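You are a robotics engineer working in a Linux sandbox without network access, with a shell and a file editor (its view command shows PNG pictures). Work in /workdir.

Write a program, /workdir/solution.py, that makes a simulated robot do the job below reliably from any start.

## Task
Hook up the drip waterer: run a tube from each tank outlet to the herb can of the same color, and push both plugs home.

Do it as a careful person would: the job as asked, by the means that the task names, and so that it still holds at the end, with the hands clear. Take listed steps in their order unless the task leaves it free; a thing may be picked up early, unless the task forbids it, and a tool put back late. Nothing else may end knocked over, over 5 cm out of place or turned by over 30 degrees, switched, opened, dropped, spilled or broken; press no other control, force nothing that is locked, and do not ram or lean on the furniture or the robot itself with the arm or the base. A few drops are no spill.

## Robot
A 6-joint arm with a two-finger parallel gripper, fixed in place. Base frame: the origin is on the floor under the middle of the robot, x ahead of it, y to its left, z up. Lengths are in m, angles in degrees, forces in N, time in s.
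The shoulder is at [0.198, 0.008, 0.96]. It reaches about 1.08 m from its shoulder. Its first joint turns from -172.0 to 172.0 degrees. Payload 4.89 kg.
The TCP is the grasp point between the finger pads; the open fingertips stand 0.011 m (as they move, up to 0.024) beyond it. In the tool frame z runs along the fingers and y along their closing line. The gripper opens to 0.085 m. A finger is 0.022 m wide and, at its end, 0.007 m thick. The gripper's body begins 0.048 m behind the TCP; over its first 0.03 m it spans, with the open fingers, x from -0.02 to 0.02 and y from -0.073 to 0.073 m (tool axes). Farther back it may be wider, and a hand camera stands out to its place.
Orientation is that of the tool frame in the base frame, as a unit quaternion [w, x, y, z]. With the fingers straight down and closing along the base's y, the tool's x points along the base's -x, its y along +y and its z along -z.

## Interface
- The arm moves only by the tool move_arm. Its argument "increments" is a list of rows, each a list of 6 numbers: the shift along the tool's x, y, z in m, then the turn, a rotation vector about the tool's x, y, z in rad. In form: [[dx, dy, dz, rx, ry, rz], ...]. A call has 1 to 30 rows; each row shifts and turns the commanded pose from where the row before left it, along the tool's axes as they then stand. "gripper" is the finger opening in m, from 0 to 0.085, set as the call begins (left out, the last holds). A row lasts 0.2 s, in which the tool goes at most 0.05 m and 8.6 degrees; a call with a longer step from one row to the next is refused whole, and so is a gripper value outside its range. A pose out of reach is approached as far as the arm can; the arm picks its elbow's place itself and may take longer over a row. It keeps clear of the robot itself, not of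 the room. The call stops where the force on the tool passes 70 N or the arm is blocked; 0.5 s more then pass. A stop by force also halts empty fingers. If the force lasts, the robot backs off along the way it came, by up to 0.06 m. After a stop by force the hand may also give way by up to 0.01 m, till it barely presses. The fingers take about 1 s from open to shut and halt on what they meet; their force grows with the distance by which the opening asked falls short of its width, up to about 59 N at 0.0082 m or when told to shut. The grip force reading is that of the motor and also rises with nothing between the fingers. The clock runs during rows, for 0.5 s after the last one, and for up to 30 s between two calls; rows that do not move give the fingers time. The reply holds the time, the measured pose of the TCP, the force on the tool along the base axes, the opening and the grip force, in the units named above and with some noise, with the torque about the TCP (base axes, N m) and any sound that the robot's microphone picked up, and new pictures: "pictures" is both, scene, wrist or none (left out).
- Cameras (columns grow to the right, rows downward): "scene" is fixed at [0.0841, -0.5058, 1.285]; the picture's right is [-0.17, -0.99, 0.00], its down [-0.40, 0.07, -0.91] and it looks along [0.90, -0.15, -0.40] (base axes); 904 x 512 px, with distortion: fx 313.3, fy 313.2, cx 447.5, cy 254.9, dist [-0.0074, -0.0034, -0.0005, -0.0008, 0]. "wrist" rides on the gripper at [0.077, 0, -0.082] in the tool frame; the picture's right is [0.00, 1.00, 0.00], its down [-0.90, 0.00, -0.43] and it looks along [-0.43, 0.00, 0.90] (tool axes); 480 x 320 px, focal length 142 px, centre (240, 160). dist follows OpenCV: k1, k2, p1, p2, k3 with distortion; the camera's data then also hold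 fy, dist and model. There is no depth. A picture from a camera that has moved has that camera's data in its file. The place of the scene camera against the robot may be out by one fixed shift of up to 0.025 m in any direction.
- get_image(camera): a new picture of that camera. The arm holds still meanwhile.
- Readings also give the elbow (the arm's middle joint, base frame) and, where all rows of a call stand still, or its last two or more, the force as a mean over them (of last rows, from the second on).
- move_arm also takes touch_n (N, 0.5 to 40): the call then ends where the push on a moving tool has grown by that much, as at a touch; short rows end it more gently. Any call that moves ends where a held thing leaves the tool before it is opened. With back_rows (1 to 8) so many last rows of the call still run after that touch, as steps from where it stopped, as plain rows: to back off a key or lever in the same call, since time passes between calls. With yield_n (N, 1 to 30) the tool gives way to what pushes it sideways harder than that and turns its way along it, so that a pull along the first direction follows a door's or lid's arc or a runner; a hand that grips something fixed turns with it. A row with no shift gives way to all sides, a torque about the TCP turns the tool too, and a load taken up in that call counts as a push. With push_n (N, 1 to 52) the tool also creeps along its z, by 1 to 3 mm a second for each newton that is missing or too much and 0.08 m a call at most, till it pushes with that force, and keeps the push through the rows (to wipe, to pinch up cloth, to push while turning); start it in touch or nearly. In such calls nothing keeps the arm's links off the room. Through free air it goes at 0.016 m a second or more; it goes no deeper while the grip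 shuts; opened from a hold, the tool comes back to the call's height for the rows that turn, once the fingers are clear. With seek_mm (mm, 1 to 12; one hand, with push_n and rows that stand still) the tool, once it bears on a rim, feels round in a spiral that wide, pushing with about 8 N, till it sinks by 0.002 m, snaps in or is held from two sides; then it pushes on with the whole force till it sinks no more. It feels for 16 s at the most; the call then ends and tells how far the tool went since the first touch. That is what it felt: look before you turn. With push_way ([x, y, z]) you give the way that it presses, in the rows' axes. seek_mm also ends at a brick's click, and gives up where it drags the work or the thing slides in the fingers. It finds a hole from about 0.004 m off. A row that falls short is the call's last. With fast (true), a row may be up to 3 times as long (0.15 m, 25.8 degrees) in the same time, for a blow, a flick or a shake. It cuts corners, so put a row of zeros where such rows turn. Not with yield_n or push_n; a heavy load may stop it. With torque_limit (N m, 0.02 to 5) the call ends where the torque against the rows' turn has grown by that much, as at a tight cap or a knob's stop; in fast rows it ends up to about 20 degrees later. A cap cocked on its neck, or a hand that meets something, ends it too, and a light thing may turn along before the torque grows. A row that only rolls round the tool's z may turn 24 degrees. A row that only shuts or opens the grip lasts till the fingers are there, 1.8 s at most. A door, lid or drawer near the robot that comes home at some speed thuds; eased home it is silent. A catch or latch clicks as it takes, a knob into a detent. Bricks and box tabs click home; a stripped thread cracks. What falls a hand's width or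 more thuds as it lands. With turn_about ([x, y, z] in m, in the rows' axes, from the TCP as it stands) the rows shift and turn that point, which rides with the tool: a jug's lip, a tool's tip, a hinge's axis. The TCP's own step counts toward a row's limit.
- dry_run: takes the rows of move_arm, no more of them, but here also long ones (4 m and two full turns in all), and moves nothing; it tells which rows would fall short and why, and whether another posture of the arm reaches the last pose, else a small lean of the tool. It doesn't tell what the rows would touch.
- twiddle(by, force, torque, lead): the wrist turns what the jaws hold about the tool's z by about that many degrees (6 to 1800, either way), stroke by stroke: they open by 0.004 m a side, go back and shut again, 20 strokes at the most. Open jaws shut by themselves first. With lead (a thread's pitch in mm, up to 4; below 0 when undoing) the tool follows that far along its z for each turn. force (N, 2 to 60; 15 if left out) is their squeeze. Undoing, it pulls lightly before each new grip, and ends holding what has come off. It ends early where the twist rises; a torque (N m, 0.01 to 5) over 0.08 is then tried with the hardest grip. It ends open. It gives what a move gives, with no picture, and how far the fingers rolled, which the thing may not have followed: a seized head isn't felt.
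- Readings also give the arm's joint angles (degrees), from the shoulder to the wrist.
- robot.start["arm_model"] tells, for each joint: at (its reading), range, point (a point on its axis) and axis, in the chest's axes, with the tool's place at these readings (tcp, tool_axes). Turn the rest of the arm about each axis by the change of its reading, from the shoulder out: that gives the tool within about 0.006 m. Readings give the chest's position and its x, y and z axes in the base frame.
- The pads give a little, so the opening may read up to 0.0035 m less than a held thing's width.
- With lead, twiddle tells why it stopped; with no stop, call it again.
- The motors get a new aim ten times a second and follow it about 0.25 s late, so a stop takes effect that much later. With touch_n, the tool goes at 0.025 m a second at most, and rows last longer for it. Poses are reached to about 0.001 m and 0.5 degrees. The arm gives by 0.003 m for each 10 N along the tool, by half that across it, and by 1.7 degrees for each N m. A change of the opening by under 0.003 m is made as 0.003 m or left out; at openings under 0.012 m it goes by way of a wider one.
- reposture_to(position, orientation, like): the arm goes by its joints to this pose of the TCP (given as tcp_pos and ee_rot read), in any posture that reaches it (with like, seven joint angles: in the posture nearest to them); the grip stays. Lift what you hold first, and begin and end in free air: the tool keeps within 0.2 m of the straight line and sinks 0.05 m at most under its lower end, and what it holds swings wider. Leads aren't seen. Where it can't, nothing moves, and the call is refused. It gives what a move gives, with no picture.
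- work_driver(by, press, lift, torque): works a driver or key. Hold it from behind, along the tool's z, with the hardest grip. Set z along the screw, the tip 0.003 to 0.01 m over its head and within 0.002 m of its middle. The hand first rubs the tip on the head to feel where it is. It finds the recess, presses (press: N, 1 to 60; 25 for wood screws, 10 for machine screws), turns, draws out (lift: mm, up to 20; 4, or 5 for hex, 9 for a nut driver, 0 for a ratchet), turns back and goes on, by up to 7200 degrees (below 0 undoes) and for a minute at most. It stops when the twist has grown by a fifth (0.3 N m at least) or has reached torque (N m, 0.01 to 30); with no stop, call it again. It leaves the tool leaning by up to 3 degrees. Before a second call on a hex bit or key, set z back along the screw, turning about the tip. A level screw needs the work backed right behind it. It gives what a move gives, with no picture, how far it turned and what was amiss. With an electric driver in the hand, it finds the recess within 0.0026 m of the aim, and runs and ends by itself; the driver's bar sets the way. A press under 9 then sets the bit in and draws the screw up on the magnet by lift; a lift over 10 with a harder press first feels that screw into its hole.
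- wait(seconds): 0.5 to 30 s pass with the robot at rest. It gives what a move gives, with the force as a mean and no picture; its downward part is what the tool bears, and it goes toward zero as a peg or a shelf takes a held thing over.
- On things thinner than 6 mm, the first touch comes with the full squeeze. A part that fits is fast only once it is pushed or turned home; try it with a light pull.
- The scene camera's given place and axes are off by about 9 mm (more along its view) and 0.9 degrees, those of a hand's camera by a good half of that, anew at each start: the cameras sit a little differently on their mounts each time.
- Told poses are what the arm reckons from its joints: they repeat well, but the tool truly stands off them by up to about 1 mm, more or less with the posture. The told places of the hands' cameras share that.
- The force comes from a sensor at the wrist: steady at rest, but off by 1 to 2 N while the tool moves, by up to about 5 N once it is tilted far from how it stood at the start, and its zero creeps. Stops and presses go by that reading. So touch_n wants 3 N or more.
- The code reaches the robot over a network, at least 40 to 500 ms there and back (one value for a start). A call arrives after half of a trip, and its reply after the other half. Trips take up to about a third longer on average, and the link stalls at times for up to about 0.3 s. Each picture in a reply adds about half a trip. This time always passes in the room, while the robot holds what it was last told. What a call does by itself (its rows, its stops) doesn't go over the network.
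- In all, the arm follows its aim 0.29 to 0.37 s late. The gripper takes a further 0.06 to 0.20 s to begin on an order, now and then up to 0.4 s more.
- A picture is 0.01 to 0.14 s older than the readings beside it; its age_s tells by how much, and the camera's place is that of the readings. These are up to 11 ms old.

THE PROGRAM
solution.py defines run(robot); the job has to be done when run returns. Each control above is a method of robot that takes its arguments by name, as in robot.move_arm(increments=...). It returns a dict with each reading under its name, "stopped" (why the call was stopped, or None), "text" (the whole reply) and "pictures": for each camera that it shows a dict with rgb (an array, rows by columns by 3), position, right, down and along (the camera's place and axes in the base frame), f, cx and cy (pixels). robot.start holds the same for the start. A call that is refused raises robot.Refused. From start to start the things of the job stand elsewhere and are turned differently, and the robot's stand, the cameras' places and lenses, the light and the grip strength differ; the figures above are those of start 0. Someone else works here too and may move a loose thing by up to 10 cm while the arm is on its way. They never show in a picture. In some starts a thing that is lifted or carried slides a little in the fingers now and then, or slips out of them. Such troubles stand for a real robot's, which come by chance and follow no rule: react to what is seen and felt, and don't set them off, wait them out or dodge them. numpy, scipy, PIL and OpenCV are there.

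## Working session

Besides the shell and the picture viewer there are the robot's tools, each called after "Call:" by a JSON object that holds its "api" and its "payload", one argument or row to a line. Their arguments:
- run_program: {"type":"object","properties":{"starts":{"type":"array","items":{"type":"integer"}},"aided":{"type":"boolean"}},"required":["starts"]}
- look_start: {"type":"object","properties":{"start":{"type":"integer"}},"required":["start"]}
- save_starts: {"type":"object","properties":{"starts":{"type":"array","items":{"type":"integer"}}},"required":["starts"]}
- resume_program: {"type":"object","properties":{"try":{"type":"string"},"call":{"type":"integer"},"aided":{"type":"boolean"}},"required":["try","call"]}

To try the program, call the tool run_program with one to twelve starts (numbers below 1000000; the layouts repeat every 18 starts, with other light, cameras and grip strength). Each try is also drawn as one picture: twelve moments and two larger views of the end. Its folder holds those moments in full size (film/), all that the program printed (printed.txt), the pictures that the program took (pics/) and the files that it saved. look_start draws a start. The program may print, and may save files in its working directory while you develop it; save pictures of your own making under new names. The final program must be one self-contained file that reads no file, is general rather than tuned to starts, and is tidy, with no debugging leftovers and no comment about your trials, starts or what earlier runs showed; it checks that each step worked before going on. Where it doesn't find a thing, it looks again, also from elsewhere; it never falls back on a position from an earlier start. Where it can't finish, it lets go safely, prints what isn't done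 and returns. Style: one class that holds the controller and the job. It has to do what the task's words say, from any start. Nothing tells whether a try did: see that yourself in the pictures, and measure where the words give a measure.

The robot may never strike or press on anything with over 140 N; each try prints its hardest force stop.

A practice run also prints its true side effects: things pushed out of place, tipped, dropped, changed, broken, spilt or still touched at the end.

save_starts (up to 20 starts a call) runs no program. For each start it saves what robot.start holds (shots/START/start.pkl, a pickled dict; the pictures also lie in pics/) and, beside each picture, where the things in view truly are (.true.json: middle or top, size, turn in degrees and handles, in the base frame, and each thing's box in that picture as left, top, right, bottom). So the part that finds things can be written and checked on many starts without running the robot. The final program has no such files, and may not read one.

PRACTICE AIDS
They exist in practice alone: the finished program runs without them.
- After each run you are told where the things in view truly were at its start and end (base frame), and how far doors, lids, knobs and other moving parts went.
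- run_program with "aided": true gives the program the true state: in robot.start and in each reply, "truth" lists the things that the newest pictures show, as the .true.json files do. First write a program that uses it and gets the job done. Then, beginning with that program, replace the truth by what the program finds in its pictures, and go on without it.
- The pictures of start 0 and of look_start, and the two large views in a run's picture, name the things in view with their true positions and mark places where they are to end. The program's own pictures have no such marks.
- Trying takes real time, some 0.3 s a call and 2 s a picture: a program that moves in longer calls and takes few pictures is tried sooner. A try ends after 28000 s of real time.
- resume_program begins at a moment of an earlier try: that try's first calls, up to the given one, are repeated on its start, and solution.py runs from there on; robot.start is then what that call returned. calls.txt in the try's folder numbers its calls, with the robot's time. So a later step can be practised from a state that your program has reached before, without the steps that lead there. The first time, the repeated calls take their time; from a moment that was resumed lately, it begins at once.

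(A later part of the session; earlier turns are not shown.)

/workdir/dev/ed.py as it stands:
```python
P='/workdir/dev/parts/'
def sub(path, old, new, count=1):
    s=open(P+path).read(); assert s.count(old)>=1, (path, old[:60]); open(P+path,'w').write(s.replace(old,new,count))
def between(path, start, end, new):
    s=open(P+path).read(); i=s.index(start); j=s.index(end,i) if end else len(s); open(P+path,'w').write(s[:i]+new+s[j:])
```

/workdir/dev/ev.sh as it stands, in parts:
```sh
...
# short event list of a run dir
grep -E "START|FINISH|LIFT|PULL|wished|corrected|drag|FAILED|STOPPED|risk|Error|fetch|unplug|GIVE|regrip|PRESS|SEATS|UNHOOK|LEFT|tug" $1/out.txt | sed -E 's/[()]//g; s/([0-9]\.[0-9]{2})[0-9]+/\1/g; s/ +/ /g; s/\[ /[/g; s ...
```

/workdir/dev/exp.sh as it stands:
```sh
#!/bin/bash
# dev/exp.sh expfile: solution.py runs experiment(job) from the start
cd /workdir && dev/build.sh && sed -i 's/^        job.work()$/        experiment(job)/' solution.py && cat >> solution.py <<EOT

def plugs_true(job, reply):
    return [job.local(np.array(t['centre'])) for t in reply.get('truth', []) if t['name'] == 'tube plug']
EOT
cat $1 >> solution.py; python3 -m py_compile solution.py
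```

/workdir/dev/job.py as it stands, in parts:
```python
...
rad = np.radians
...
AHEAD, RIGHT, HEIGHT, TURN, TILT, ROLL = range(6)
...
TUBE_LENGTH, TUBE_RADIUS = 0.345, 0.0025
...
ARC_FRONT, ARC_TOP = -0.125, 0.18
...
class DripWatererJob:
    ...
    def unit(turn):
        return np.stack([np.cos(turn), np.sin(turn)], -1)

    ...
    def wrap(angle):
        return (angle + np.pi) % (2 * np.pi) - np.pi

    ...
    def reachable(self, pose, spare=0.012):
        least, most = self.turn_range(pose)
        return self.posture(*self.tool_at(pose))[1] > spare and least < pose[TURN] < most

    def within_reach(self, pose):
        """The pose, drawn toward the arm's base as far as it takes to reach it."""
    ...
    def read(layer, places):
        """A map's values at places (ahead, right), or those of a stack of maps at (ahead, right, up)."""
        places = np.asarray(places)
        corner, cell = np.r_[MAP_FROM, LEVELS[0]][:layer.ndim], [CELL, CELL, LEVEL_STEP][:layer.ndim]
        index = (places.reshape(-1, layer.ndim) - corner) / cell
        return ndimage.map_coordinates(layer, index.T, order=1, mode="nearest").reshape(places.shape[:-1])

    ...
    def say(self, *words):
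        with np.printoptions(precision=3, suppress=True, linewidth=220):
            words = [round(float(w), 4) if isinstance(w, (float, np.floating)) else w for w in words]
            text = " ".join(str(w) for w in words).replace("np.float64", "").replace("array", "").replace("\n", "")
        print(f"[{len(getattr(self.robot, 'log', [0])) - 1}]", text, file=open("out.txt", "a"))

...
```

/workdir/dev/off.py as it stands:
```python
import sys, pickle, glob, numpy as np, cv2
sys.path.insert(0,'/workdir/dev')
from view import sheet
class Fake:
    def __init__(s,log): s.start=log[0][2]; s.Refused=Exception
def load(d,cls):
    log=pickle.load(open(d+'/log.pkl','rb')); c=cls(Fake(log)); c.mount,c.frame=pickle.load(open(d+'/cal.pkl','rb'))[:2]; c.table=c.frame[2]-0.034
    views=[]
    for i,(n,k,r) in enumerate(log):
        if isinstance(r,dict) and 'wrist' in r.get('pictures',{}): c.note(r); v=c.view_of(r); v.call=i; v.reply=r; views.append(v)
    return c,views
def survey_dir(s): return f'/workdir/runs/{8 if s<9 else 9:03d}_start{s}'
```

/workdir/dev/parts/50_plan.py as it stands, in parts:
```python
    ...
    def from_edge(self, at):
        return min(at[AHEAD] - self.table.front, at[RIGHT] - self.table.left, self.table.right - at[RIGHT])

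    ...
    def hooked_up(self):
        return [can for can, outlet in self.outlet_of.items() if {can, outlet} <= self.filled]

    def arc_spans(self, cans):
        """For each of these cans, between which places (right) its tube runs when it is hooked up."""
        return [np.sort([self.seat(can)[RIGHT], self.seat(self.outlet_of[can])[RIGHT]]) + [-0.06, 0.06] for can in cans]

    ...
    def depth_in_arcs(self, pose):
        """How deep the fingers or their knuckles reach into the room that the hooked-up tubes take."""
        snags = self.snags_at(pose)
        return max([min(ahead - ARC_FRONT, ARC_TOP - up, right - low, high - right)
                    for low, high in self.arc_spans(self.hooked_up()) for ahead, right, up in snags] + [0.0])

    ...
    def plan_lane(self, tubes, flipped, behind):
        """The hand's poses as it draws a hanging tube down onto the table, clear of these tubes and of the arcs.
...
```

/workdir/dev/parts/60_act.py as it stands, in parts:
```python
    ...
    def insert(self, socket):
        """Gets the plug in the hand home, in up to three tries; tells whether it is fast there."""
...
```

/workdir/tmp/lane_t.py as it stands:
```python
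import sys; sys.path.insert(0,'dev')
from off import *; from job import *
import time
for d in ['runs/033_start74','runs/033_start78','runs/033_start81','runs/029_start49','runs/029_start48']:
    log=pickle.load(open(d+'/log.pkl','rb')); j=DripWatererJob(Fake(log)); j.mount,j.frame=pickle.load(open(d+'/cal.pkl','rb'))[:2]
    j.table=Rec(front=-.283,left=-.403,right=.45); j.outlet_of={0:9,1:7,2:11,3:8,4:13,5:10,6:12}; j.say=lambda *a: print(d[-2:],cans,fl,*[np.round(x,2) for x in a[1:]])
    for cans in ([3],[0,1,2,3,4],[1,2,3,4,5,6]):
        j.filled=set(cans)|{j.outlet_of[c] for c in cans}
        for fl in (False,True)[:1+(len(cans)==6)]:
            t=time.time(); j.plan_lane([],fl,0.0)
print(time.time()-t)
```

Call:
{"api": "run_program", "payload": {
  "starts": [74,78,81,85],
  "aided": true
}}

```text
start 74: the program ran to its end; ended at 2515 s after 833 calls; force stops 0; side effects: dr tube0 a on the floor; dr tube0 b on the floor; dr tube4 a on the floor; dr tube4 b on the floor; picture: runs/034_start74/film.png
truly, at the start (base frame, m): drip tube middle [0.735, -0.123, 0.742]; tube plug middle [0.787, -0.217, 0.747], turned -162.0 degrees; tube plug middle [0.749, -0.229, 0.747], turned -162.0 degrees; drip tube middle [0.55, -0.234, 0.743]; tube plug middle [0.655, -0.254, 0.747], turned -111.0 degrees; tube plug middle [0.641, -0.291, 0.747], turned -111.0 degrees; drip tube middle [0.356, -0.27, 0.743]; tube plug middle [0.447, -0.326, 0.748], turned -132.0 degrees; tube plug middle [0.421, -0.356, 0.747], turned -132.0 degrees; drip tube middle [0.455, -0.324, 0.743]; tube plug middle [0.52, -0.41, 0.747], turned -153.0 degrees; tube plug middle [0.484, -0.428, 0.747], turned -153.0 degrees; drip tube middle [0.321, -0.401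, 0.743]; tube plug middle [0.411, -0.46, 0.747], turned -134.0 degrees; tube plug middle [0.383, -0.488, 0.747], turned -134.0 degrees; drip tube middle [0.272, -0.501, 0.743]
truly, at the end (base frame, m): tube plug middle [0.181, -0.163, 0.008], turned -5.0 degrees; drip tube middle [0.565, -0.36, 0.829]; tube plug middle [0.667, -0.422, 0.898], turned -135.0 degrees; tube plug middle [0.506, -0.442, 0.774], turned -136.0 degrees; drip tube middle [0.479, -0.438, 0.838]; tube plug middle [0.531, -0.558, 0.898], turned -136.0 degrees; tube plug middle [0.551, -0.397, 0.774], turned -134.0 degrees; drip tube middle [0.383, -0.525, 0.841]; tube plug middle [0.44, -0.648, 0.898], turned -136.0 degrees; tube plug middle [0.46, -0.487, 0.774], turned -134.0 degrees; drip tube middle [0.467, -0.471, 0.832]; tube plug middle [0.415, -0.532, 0.774], turned -136.0 degrees; tube plug middle [0.576, -0.513, 0.898], turned -134.0 degrees; drip tube middle [0.393, -0.522, 0.848]; tube plug middle [0.37, -0.577, 0.774], turned -136.0 degrees; tube plug middle [0.485, -0.603, 0.898], turned -134.0 degrees

start 78: the program ran to its end; ended at 3034 s after 964 calls; force stops 0; side effects: dr tube5 a on the floor; dr tube5 b on the floor; picture: runs/034_start78/film.png
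truly, at the start (base frame, m): drip tube middle [0.69, -0.241, 0.743]; tube plug middle [0.783, -0.295, 0.747], turned -131.0 degrees; tube plug middle [0.757, -0.325, 0.747], turned -131.0 degrees; drip tube middle [0.557, -0.264, 0.743]; tube plug middle [0.625, -0.347, 0.747], turned -151.0 degrees; tube plug middle [0.59, -0.366, 0.747], turned -151.0 degrees; drip tube middle [0.497, -0.344, 0.743]; tube plug middle [0.577, -0.415, 0.747], turned -142.0 degrees; tube plug middle [0.546, -0.439, 0.747], turned -142.0 degrees; drip tube middle [0.436, -0.405, 0.743]; tube plug middle [0.508, -0.484, 0.747], turned -149.0 degrees; tube plug middle [0.474, -0.505, 0.747], turned -149.0 degrees; drip tube middle [0.325, -0.416, 0.743]; tube plug middle [0.386, -0.504, 0.747], turned -156.0 degrees; tube plug middle [0.349, -0.52, 0.747], turned -156.0 degrees; drip tube middle [0.304, -0.515, 0.743]
truly, at the end (base frame, m): drip tube middle [0.564, -0.415, 0.842]; tube plug middle [0.622, -0.537, 0.898], turned -136.0 degrees; tube plug middle [0.641, -0.377, 0.774], turned -134.0 degrees; drip tube middle [0.474, -0.506, 0.842]; tube plug middle [0.531, -0.628, 0.898], turned -136.0 degrees; tube plug middle [0.551, -0.467, 0.774], turned -134.0 degrees; drip tube middle [0.574, -0.438, 0.822]; tube plug middle [0.667, -0.492, 0.898], turned -135.0 degrees; tube plug middle [0.506, -0.512, 0.774], turned -135.0 degrees; drip tube middle [0.387, -0.6, 0.837]; tube plug middle [0.441, -0.719, 0.898], turned -136.0 degrees; tube plug middle [0.46, -0.557, 0.774], turned -134.0 degrees; drip tube middle [0.621, -0.374, 0.847]; tube plug middle [0.596, -0.421, 0.774], turned -135.0 degrees; tube plug middle [0.712, -0.447, 0.898], turned -134.0 degrees; tube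 plug middle [0.152, -0.352, 0.008], turned 25.0 degrees

start 81: the program ran to its end; ended at 2707 s after 885 calls; force stops 0; side effects: dr tube2 a on the floor; dr tube2 b on the floor; dr tube6 a on the floor; dr tube6 b on the floor; picture: runs/034_start81/film.png
truly, at the start (base frame, m): drip tube middle [0.032, 0.841, 0.743]; tube plug middle [0.134, 0.874, 0.747], turned -83.0 degrees; tube plug middle [0.139, 0.834, 0.747], turned -83.0 degrees; drip tube middle [0.102, 0.694, 0.743]; tube plug middle [0.186, 0.76, 0.747], turned -63.0 degrees; tube plug middle [0.205, 0.725, 0.747], turned -63.0 degrees; drip tube middle [0.148, 0.628, 0.743]; tube plug middle [0.237, 0.688, 0.747], turned -67.0 degrees; tube plug middle [0.253, 0.651, 0.747], turned -67.0 degrees; drip tube middle [0.256, 0.568, 0.743]; tube plug middle [0.325, 0.65, 0.747], turned -51.0 degrees; tube plug middle [0.351, 0.62, 0.747], turned -51.0 degrees; drip tube middle [0.311, 0.478, 0.743]; tube plug middle [0.385, 0.556, 0.747], turned -54.0 degrees; tube plug middle [0.409, 0.523, 0.747], turned -54.0 degrees; drip tube middle [0.421, 0.417, 0.743]
truly, at the end (base frame, m): drip tube middle [0.275, 0.711, 0.842]; tube plug middle [0.397, 0.763, 0.898], turned -46.0 degrees; drip tube middle [0.224, 0.769, 0.842]; tube plug middle [0.306, 0.853, 0.898], turned -45.0 degrees; tube plug middle [0.281, 0.737, 0.774], turned -45.0 degrees; drip tube middle [0.066, 0.356, 0.017]; drip tube middle [0.457, 0.523, 0.839]; tube plug middle [0.417, 0.601, 0.774], turned -44.0 degrees; drip tube middle [0.388, 0.612, 0.836]; tube plug middle [0.326, 0.692, 0.774], turned -44.0 degrees; drip tube middle [0.293, 0.688, 0.838]; tube plug middle [0.371, 0.647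, 0.774], turned -46.0 degrees; tube plug middle [0.352, 0.808, 0.898], turned -45.0 degrees; drip tube middle [0.247, 0.191, 0.005]; seed cup middle [0.587, 0.184, 0.763], turned -45.0 degrees; seed cup middle [0.647, 0.124, 0.763], turned -45.0 degrees

start 85: the program ran to its end; ended at 2549 s after 903 calls; force stops 0; side effects: dr tube4 a on the floor; dr tube4 b on the floor; picture: runs/034_start85/film.png
truly, at the start (base frame, m): drip tube middle [0.142, 0.361, 0.743]; tube plug middle [0.094, 0.457, 0.747], turned 16.0 degrees; tube plug middle [0.132, 0.468, 0.747], turned 16.0 degrees; drip tube middle [0.144, 0.492, 0.743]; tube plug middle [0.073, 0.576, 0.747], turned 13.0 degrees; tube plug middle [0.112, 0.585, 0.747], turned 13.0 degrees; drip tube middle [0.237, 0.578, 0.743]; tube plug middle [0.145, 0.634, 0.747], turned 48.0 degrees; tube plug middle [0.172, 0.664, 0.747], turned 48.0 degrees; drip tube middle [0.34, 0.582, 0.743]; tube plug middle [0.26, 0.654, 0.747], turned 38.0 degrees; tube plug middle [0.292, 0.678, 0.747], turned 38.0 degrees; drip tube middle [0.438, 0.68, 0.743]; tube plug middle [0.334, 0.706, 0.747], turned 66.0 degrees; tube plug middle [0.35, 0.742, 0.747], turned 66.0 degrees; drip tube middle [0.355, 0.71, 0.744]
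truly, at the end (base frame, m): drip tube middle [0.08, 0.575, 0.839]; tube plug middle [-0.005, 0.659, 0.898], turned 45.0 degrees; tube plug middle [0.111, 0.634, 0.774], turned 45.0 degrees; drip tube middle [0.226, 0.734, 0.825]; tube plug middle [0.176, 0.84, 0.898], turned 45.0 degrees; tube plug middle [0.157, 0.68, 0.774], turned 46.0 degrees; drip tube middle [0.137, 0.647, 0.83]; tube plug middle [0.04, 0.705, 0.898], turned 45.0 degrees; tube plug middle [0.202, 0.725, 0.774], turned 45.0 degrees; drip tube middle [0.153, 0.631, 0.829]; tube plug middle [0.066, 0.589, 0.774], turned 46.0 degrees; tube plug middle [0.086, 0.75, 0.898], turned 45.0 degrees; drip tube middle [0.543, 0.575, 0.006]; drip tube middle [0.307, 0.483, 0.7]; tube plug middle [0.304, 0.609, 0.749], turned -168.0 degrees; drip tube middle [0.334, 0.809, 0.833]
```

```bash
cd /workdir; python3 dev/judge.py runs/034_* | cut -c1-220; for s in 74 81; do grep -E "LANDED|lane" runs/034_start$s/out.txt | sed -E 's/LANDED flip//; s/behind //; s/ +/ /g; s/0\././g; s/\[ /[/g; s/(\.[0-9][0-9])[0-9]+/\1/g; s/lane/L/; s/min.*//' | tr '\n' '|'; echo; done; python3 - <<'EOF'
import glob,cv2,numpy as np
F=sorted(glob.glob('runs/034_start74/map_*.png'))
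F=[f for f in F if int(f[-7:-4])>380][:20]
ims=[]
for f in F:
    im=cv2.imread(f)[40:]; cv2.putText(im,f[-7:-4],(3,22),0,.8,(0,0,255),2); ims.append(cv2.resize(im,None,fx=.55,fy=.55))
while len(ims)%4: ims.append(ims[0]*0)
cv2.imwrite('tmp/v.png',np.vstack([np.hstack(ims[i:i+4]) for i in range(0,len(ims),4)]))
EOF
```

```text
034_start74 calls 834 pairs seen 3 bad [] hard [] heard [(526, 'thud, thud'), (634, 'thud'), (814, 'thud, thud')] other []
034_start78 calls 965 pairs seen 5 bad [] hard [] heard [(376, 'thud')] other []
034_start81 calls 886 pairs seen 4 bad [] hard [] heard [(539, 'thud, thud'), (867, 'thud, thud')] other []
034_start85 calls 904 pairs seen 4 bad [] hard [] heard [(451, 'thud, thud')] other []
[379] L [-.09 .31] [-.20 .07] .33|[397] 0 .03 n 4 B [-.01 .23] |[406] L [-.09 -.25] [-.22 .02] .71|[423] 0 .0 n 4 B [-.02 -.1 ] |[431] L [-.08 .32] [-.18 .10] .73|[449] 0 .07 n 4 B [-.11 .37] |[486] 0 .06 n 3 B lost |[494] L [-.09 -.25] [-.22 .02] .68|[510] 0 .0 n 4 B [-.00 -.27] |[518] L [-.09 .31] [-.22 .04] .76|[546] 1 .0 n 2 B [-.00 -.26] |[554] L [-.09 .31] [-.22 .04] .33|[582] 1 .0 n 2 B [-.02 .18] |[590] L [-.09 .31] [-.22 .04] .33|[617] 0 .0 n 2 B [.04 .24] |[625] L [-.09 .31] [-.22 .04] .33|[653] 1 .0 n 2 B [-.11 .29] |[661] L [-.09 .31] [-.22 .04] .33|[688] 1 .0 n 2 B [-.02 .27] |[696] L [-.09 .31] [-.19 .09] .33|[725] 0 .06 n 2 B [-.22 .37] |[734] L [-.09 .31] [-.22 .04] .33|[761] 1 .0 n 2 B [-.03 .32] |[769] L [-.09 .31] [-.22 .04] .33|[796] 1 .0 n 2 B [-.02 .31] |[805] L [-.09 .31] [-.22 .04] .33|
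[476] L [-.08 .32] [-.17 .14] 1.23|[494] 0 .11 n 4 B [-.09 .26] |[503] L [-.09 .31] [-.22 .04] 2.29|[531] 0 .0 n 3 B [-.2 .06] |[539] L [-.09 .31] [-.22 .04] 1.60|[566] 0 .0 n 2 B [-.11 .29] |[574] L [-.09 .31] [-.22 .04] .33|[601] 0 .0 n 2 B [-.09 .26 ] |[609] L [-.09 .31] [-.22 .04] .33|[636] 1 .0 n 2 B [-.04 .19] |[644] L [-.09 .31] [-.22 .04] .33|[671] 1 .0 n 2 B [-.03 .17] |[679] L [-.09 .31] [-.19 .09] .33|[707] 0 .05 n 2 B [-.08 .28] |[716] L [-.09 .31] [-.22 .04] .33|[743] 0 .0 n 2 B [-.05 .18] |[751] L [-.09 .31] [-.22 .04] .33|[778] 1 .0 n 2 B [-.23 .29] |[787] L [-.09 .31] [-.22 .04] .33|[814] 1 .0 n 2 B [-.09 .21 ] |[823] L [-.09 .31] [-.22 .04] .33|[850] 0 .0 n 1 B lost |[858] L [-.09 .31] [-.22 .04] .33|
```

View /workdir/tmp/v.png

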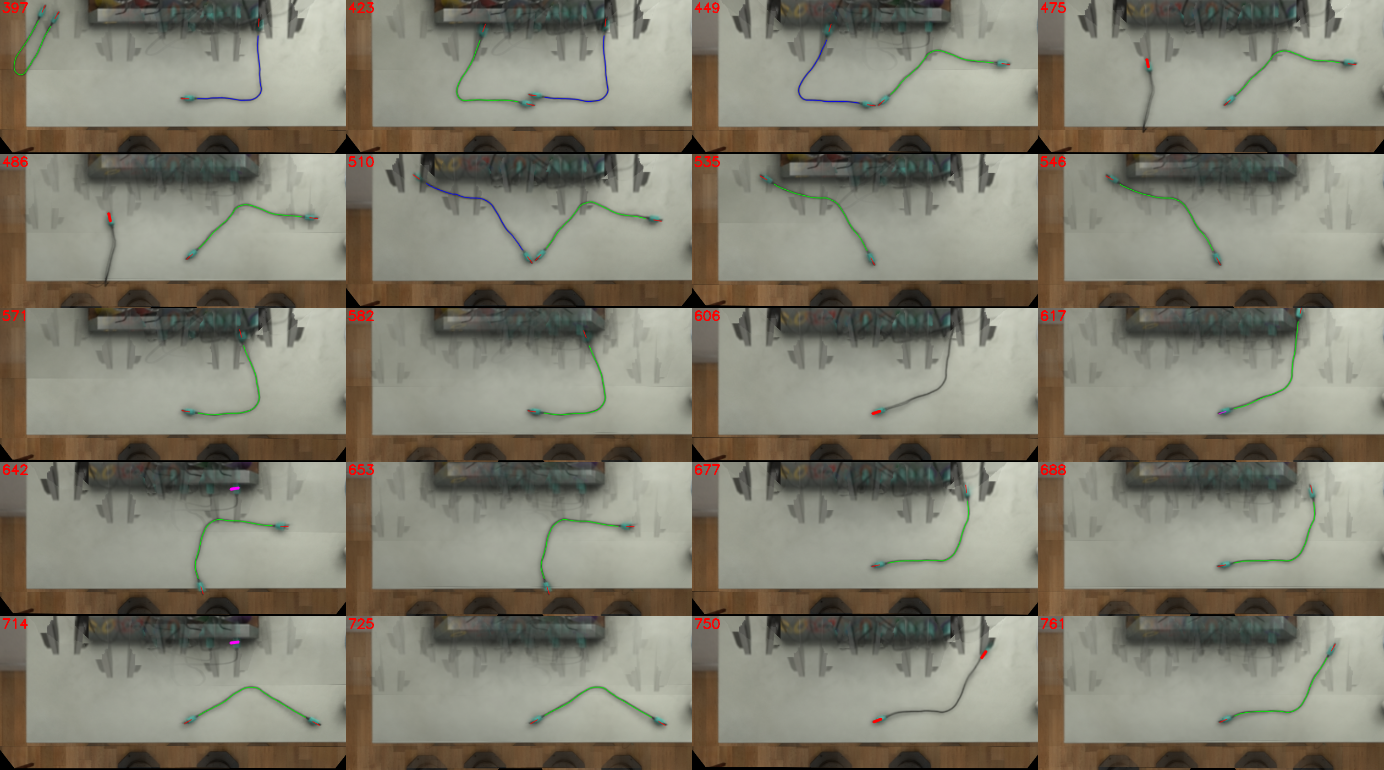

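```bash
cd /workdir && python3 - <<'EOF'
import glob,cv2,numpy as np
ims=[]
for d in sorted(glob.glob('runs/021_*')+glob.glob('runs/025_*')+glob.glob('runs/031_*')):
    L=open(d+'/out.txt').read().split('\n')
    for i,l in enumerate(L):
        if 'PULL' in l:
            c=int(l[1:l.index(']')]); im=cv2.imread(f'{d}/map_{c:03d}.png')[40:]
            cv2.putText(im,f'{d[5:8]}_{d[-2:]}@{c}',(3,22),0,.8,(0,0,255),2); ims.append(cv2.resize(im,None,fx=.55,fy=.55))
while len(ims)%4: ims.append(ims[0]*0)
cv2.imwrite('tmp/v.png',np.vstack([np.hstack(ims[i:i+4]) for i in range(0,len(ims),4)]))
EOF
```

```text
(no output)
```

View /workdir/tmp/v.png

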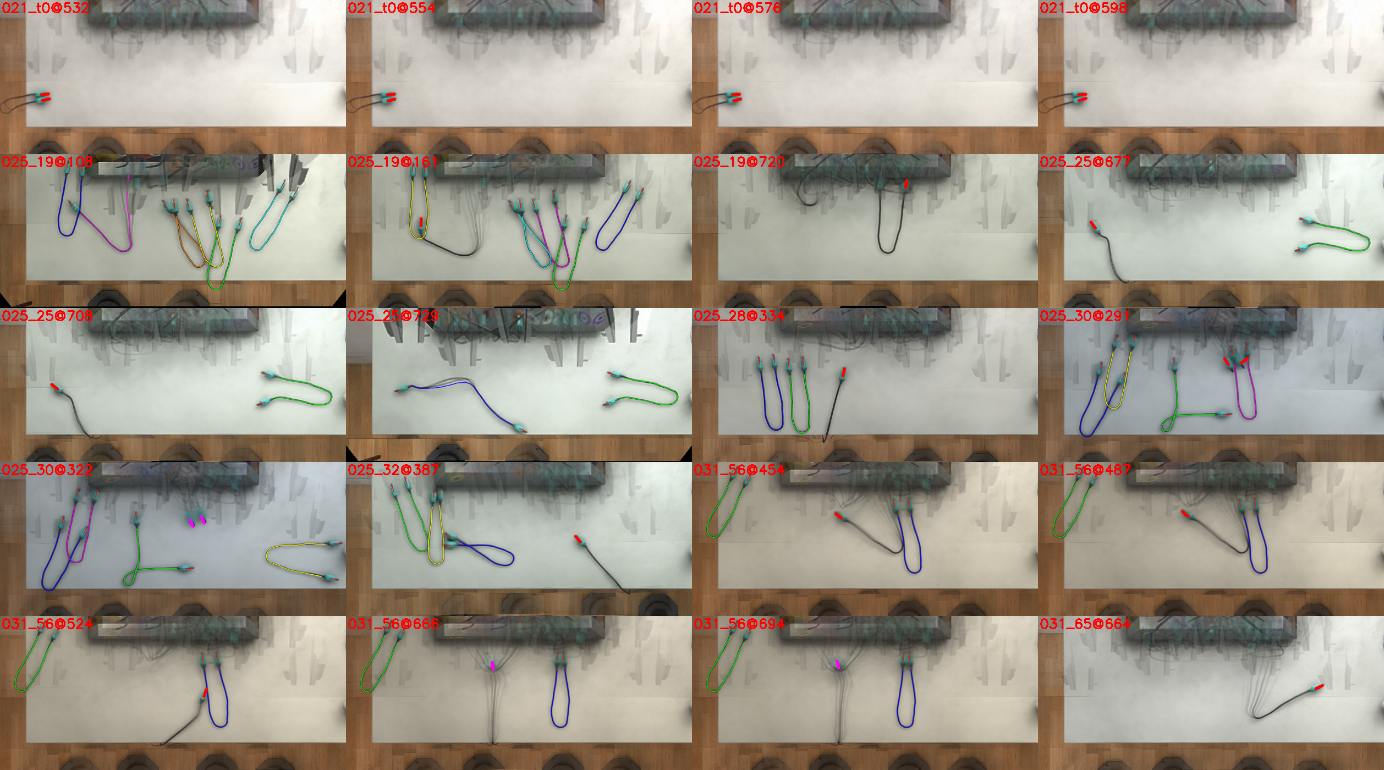

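```bash
cd /workdir && python3 - <<'EOF'
import sys; sys.path.insert(0,'dev')
from ed import *
between('50_plan.py','    def plan_lane(self',None,'''    def plan_lane(self, tubes, flipped, behind):
        """The hand's poses as it draws a hanging tube down along the aisle, plug first and clear of these tubes.

        The tube springs together and rolls its plugs to one side, so the lane keeps as far from the edge as it can.
        """
        points = np.concatenate([tube.line[:, :2] for tube in tubes] + [np.empty((0, 2))])
        spans = self.arc_spans(self.hooked_up())
        size = 1 - behind / TUBE_LENGTH
        options = []
        for heading in rad([-100, -90, -80, 80, 90, 100]):
            along, turn = self.unit(heading), self.wrap(heading + np.pi * flipped)
            for end in np.mgrid[-0.16:-0.07:0.02, -0.34:0.39:0.02].reshape(2, -1).T:
                lane = end - np.linspace(0.37, 0, 10)[:, None] * along
                poses = [np.r_[end - (behind + 0.3 * size * left) * along, 0.04 + size * up, turn, 0, 0]
                         for left, up in ((1, 0.38), (1, 0.31), (0.7, 0.27), (0.4, 0.2), (0.15, 0.1), (0, 0))]
                near_edge = sum(max(self.table.front + 0.19 - at[AHEAD], 0) + 2 * max(0.06 - self.from_edge(at), 0)
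                                for at in (lane[0], end))
                in_arcs = max([min(ahead + 0.01 - ARC_FRONT, right + 0.02 - low, high + 0.02 - right)
                               for ahead, right in lane for low, high in spans] + [0])
                crowding = np.clip((0.12 - cdist(points, lane).min(1)) / 0.08, 0, 1).sum() / 50
                too_far = not (self.reachable(poses[0], 0.03) and self.reachable(poses[-1], 0.03))
                cost = near_edge * 40 + in_arcs * 150 + self.depth_in_arcs(poses[-1]) * 20 + crowding + too_far * 20
                options.append(Rec(cost=cost + 30 * max(lane[0, AHEAD] + 0.08, 0), poses=poses))
        best = min(options, key=lambda option: option.cost)
        self.say("lane", best.poses[0][:2], best.poses[-1][:2], best.cost)
        return [self.within_reach(pose) for pose in best.poses]

''')
EOF
dev/exp.sh tmp/e_land.py; sed -i 's/for cans in (\[3\],/for cans in ([3],[0,1,2],/' tmp/lane_t.py; python3 tmp/lane_t.py
```

```text
74 [3] False [-0.13  0.08] [-0.08  0.38] 2.05
74 [0, 1, 2] False [-0.13  0.08] [-0.08  0.38] 3.09
74 [0, 1, 2, 3, 4] False [-0.14 -0.04] [-0.14 -0.34] 3.76
74 [1, 2, 3, 4, 5, 6] False [-0.14 -0.04] [-0.14 -0.34] 3.76
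74 [1, 2, 3, 4, 5, 6] True [-0.14 -0.04] [-0.14 -0.34] 3.76
78 [3] False [-0.13  0.08] [-0.08  0.38] 2.05
78 [0, 1, 2] False [-0.13  0.08] [-0.08  0.38] 3.08
78 [0, 1, 2, 3, 4] False [-0.14 -0.04] [-0.14 -0.34] 3.76
78 [1, 2, 3, 4, 5, 6] False [-0.14 -0.04] [-0.14 -0.34] 3.76
78 [1, 2, 3, 4, 5, 6] True [-0.14 -0.04] [-0.14 -0.34] 3.76
81 [3] False [-0.13  0.08] [-0.08  0.38] 2.05
81 [0, 1, 2] False [-0.13  0.08] [-0.08  0.38] 3.09
81 [0, 1, 2, 3, 4] False [-0.14 -0.04] [-0.14 -0.34] 3.76
81 [1, 2, 3, 4, 5, 6] False [-0.14 -0.04] [-0.14 -0.34] 3.76
81 [1, 2, 3, 4, 5, 6] True [-0.14 -0.04] [-0.14 -0.34] 3.76
49 [3] False [-0.14 -0.22] [-0.14  0.08] 3.76
49 [0, 1, 2] False [-0.14 -0.16] [-0.14  0.14] 3.76
49 [0, 1, 2, 3, 4] False [-0.14 -0.08] [-0.14  0.22] 4.49
49 [1, 2, 3, 4, 5, 6] False [-0.14 -0.08] [-0.14  0.22] 4.49
49 [1, 2, 3, 4, 5, 6] True [-0.14 -0.04] [-0.14 -0.34] 3.76
48 [3] False [-0.13  0.08] [-0.08  0.38] 2.05
48 [0, 1, 2] False [-0.13  0.08] [-0.08  0.38] 3.09
48 [0, 1, 2, 3, 4] False [-0.14 -0.04] [-0.14 -0.34] 3.76
48 [1, 2, 3, 4, 5, 6] False [-0.14 -0.04] [-0.14 -0.34] 3.76
48 [1, 2, 3, 4, 5, 6] True [-0.14 -0.04] [-0.14 -0.34] 3.76
0.8914284706115723
```

```bash
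cd /workdir && ls runs | tail -5 && wc -l dev/parts/* && cat tmp/e_land.py
```

```text
033_start81
034_start74
034_start78
034_start81
034_start85
  146 dev/parts/00_head.py
  126 dev/parts/10_motion.py
   41 dev/parts/20_camera.py
  214 dev/parts/30_survey.py
  363 dev/parts/40_table.py
  328 dev/parts/50_plan.py
  360 dev/parts/60_act.py
  149 dev/parts/70_job.py
 1727 total

def experiment(j):
    j.survey()
    while len(j.hooked_up()) < 5 and len(j.robot.log) < 560:
        before = set(j.filled); j.take_step(); j.in_vain = j.in_vain + 1 if j.filled == before else 0
    rng = np.random.default_rng(1); last = None
    for k in range(19):
        j.puzzled = True
        scene = j.look_over_table()
        if last and scene.loose:
            A = min(scene.loose, key=lambda p: np.linalg.norm(p.at - end)); B = A.partner
            j.say('LANDED', *last, 'n', len(scene.loose), 'B', 'lost' if B is None else B.at, 'min', A.course[:, 0].min())
        last = None
        if k == 18: break
        astray = [p for p in scene.loose if p.partner is None]
        pulls = [j.plan_pull(scene, [p]) for p in astray or scene.loose]
        pulls = [p for p in pulls if p.risk < 6]
        if not pulls: break
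        pull = pulls[rng.integers(len(pulls))]
        if j.take_tube(pull) if pull.behind else j.take_plug(pull):
            j.pull_free([t for t in scene.tubes if t is not pull.plug.tube], pull.flipped, pull.behind); last = ('flip', int(pull.flipped), 'behind', pull.behind)
            end = j.pose[:2] + pull.behind * j.unit(j.pose[TURN] + np.pi * pull.flipped)
```

```bash
cd /workdir && dev/exp.sh tmp/e_land.py && tail -30 solution.py && grep -n "def plan_lane" -A45 dev/parts/50_plan.py
```

```text
        experiment(job)
    except Exception:
        job.say(traceback.format_exc().replace("\n", " | ")); print(traceback.format_exc()[-300:])
    finally:
        pickle.dump(L.log, open('log.pkl', 'wb')); pickle.dump((job.mount, job.frame), open('cal.pkl', 'wb'))

def plugs_true(job, reply):
    return [job.local(np.array(t['centre'])) for t in reply.get('truth', []) if t['name'] == 'tube plug']

def experiment(j):
    j.survey()
    while len(j.hooked_up()) < 5 and len(j.robot.log) < 560:
        before = set(j.filled); j.take_step(); j.in_vain = j.in_vain + 1 if j.filled == before else 0
    rng = np.random.default_rng(1); last = None
    for k in range(19):
        j.puzzled = True
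        scene = j.look_over_table()
        if last and scene.loose:
            A = min(scene.loose, key=lambda p: np.linalg.norm(p.at - end)); B = A.partner
            j.say('LANDED', *last, 'n', len(scene.loose), 'B', 'lost' if B is None else B.at, 'min', A.course[:, 0].min())
        last = None
        if k == 18: break
        astray = [p for p in scene.loose if p.partner is None]
        pulls = [j.plan_pull(scene, [p]) for p in astray or scene.loose]
        pulls = [p for p in pulls if p.risk < 6]
        if not pulls: break
        pull = pulls[rng.integers(len(pulls))]
        if j.take_tube(pull) if pull.behind else j.take_plug(pull):
            j.pull_free([t for t in scene.tubes if t is not pull.plug.tube], pull.flipped, pull.behind); last = ('flip', int(pull.flipped), 'behind', pull.behind)
            end = j.pose[:2] + pull.behind * j.unit(j.pose[TURN] + np.pi * pull.flipped)
302:    def plan_lane(self, tubes, flipped, behind):
303-        """The hand's poses as it draws a hanging tube down along the aisle, plug first and clear of these tubes.
304-
305-        The tube springs together and rolls its plugs to one side, so the lane keeps as far from the edge as it can.
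306-        """
307-        points = np.concatenate([tube.line[:, :2] for tube in tubes] + [np.empty((0, 2))])
308-        spans = self.arc_spans(self.hooked_up())
309-        size = 1 - behind / TUBE_LENGTH
310-        options = []
311-        for heading in rad([-100, -90, -80, 80, 90, 100]):
312-            along, turn = self.unit(heading), self.wrap(heading + np.pi * flipped)
313-            for end in np.mgrid[-0.16:-0.07:0.02, -0.34:0.39:0.02].reshape(2, -1).T:
314-                lane = end - np.linspace(0.37, 0, 10)[:, None] * along
315-                poses = [np.r_[end - (behind + 0.3 * size * left) * along, 0.04 + size * up, turn, 0, 0]
316-                         for left, up in ((1, 0.38), (1, 0.31), (0.7, 0.27), (0.4, 0.2), (0.15, 0.1), (0, 0))]
317-                near_edge = sum(max(self.table.front + 0.19 - at[AHEAD], 0) + 2 * max(0.06 - self.from_edge(at), 0)
318-                                for at in (lane[0], end))
319-                in_arcs = max([min(ahead + 0.01 - ARC_FRONT, right + 0.02 - low, high + 0.02 - right)
320-                               for ahead, right in lane for low, high in spans] + [0])
321-                crowding = np.clip((0.12 - cdist(points, lane).min(1)) / 0.08, 0, 1).sum() / 50
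322-                too_far = not (self.reachable(poses[0], 0.03) and self.reachable(poses[-1], 0.03))
323-                cost = near_edge * 40 + in_arcs * 150 + self.depth_in_arcs(poses[-1]) * 20 + crowding + too_far * 20
324-                options.append(Rec(cost=cost + 30 * max(lane[0, AHEAD] + 0.08, 0), poses=poses))
325-        best = min(options, key=lambda option: option.cost)
326-        self.say("lane", best.poses[0][:2], best.poses[-1][:2], best.cost)
327-        return [self.within_reach(pose) for pose in best.poses]
328-
```

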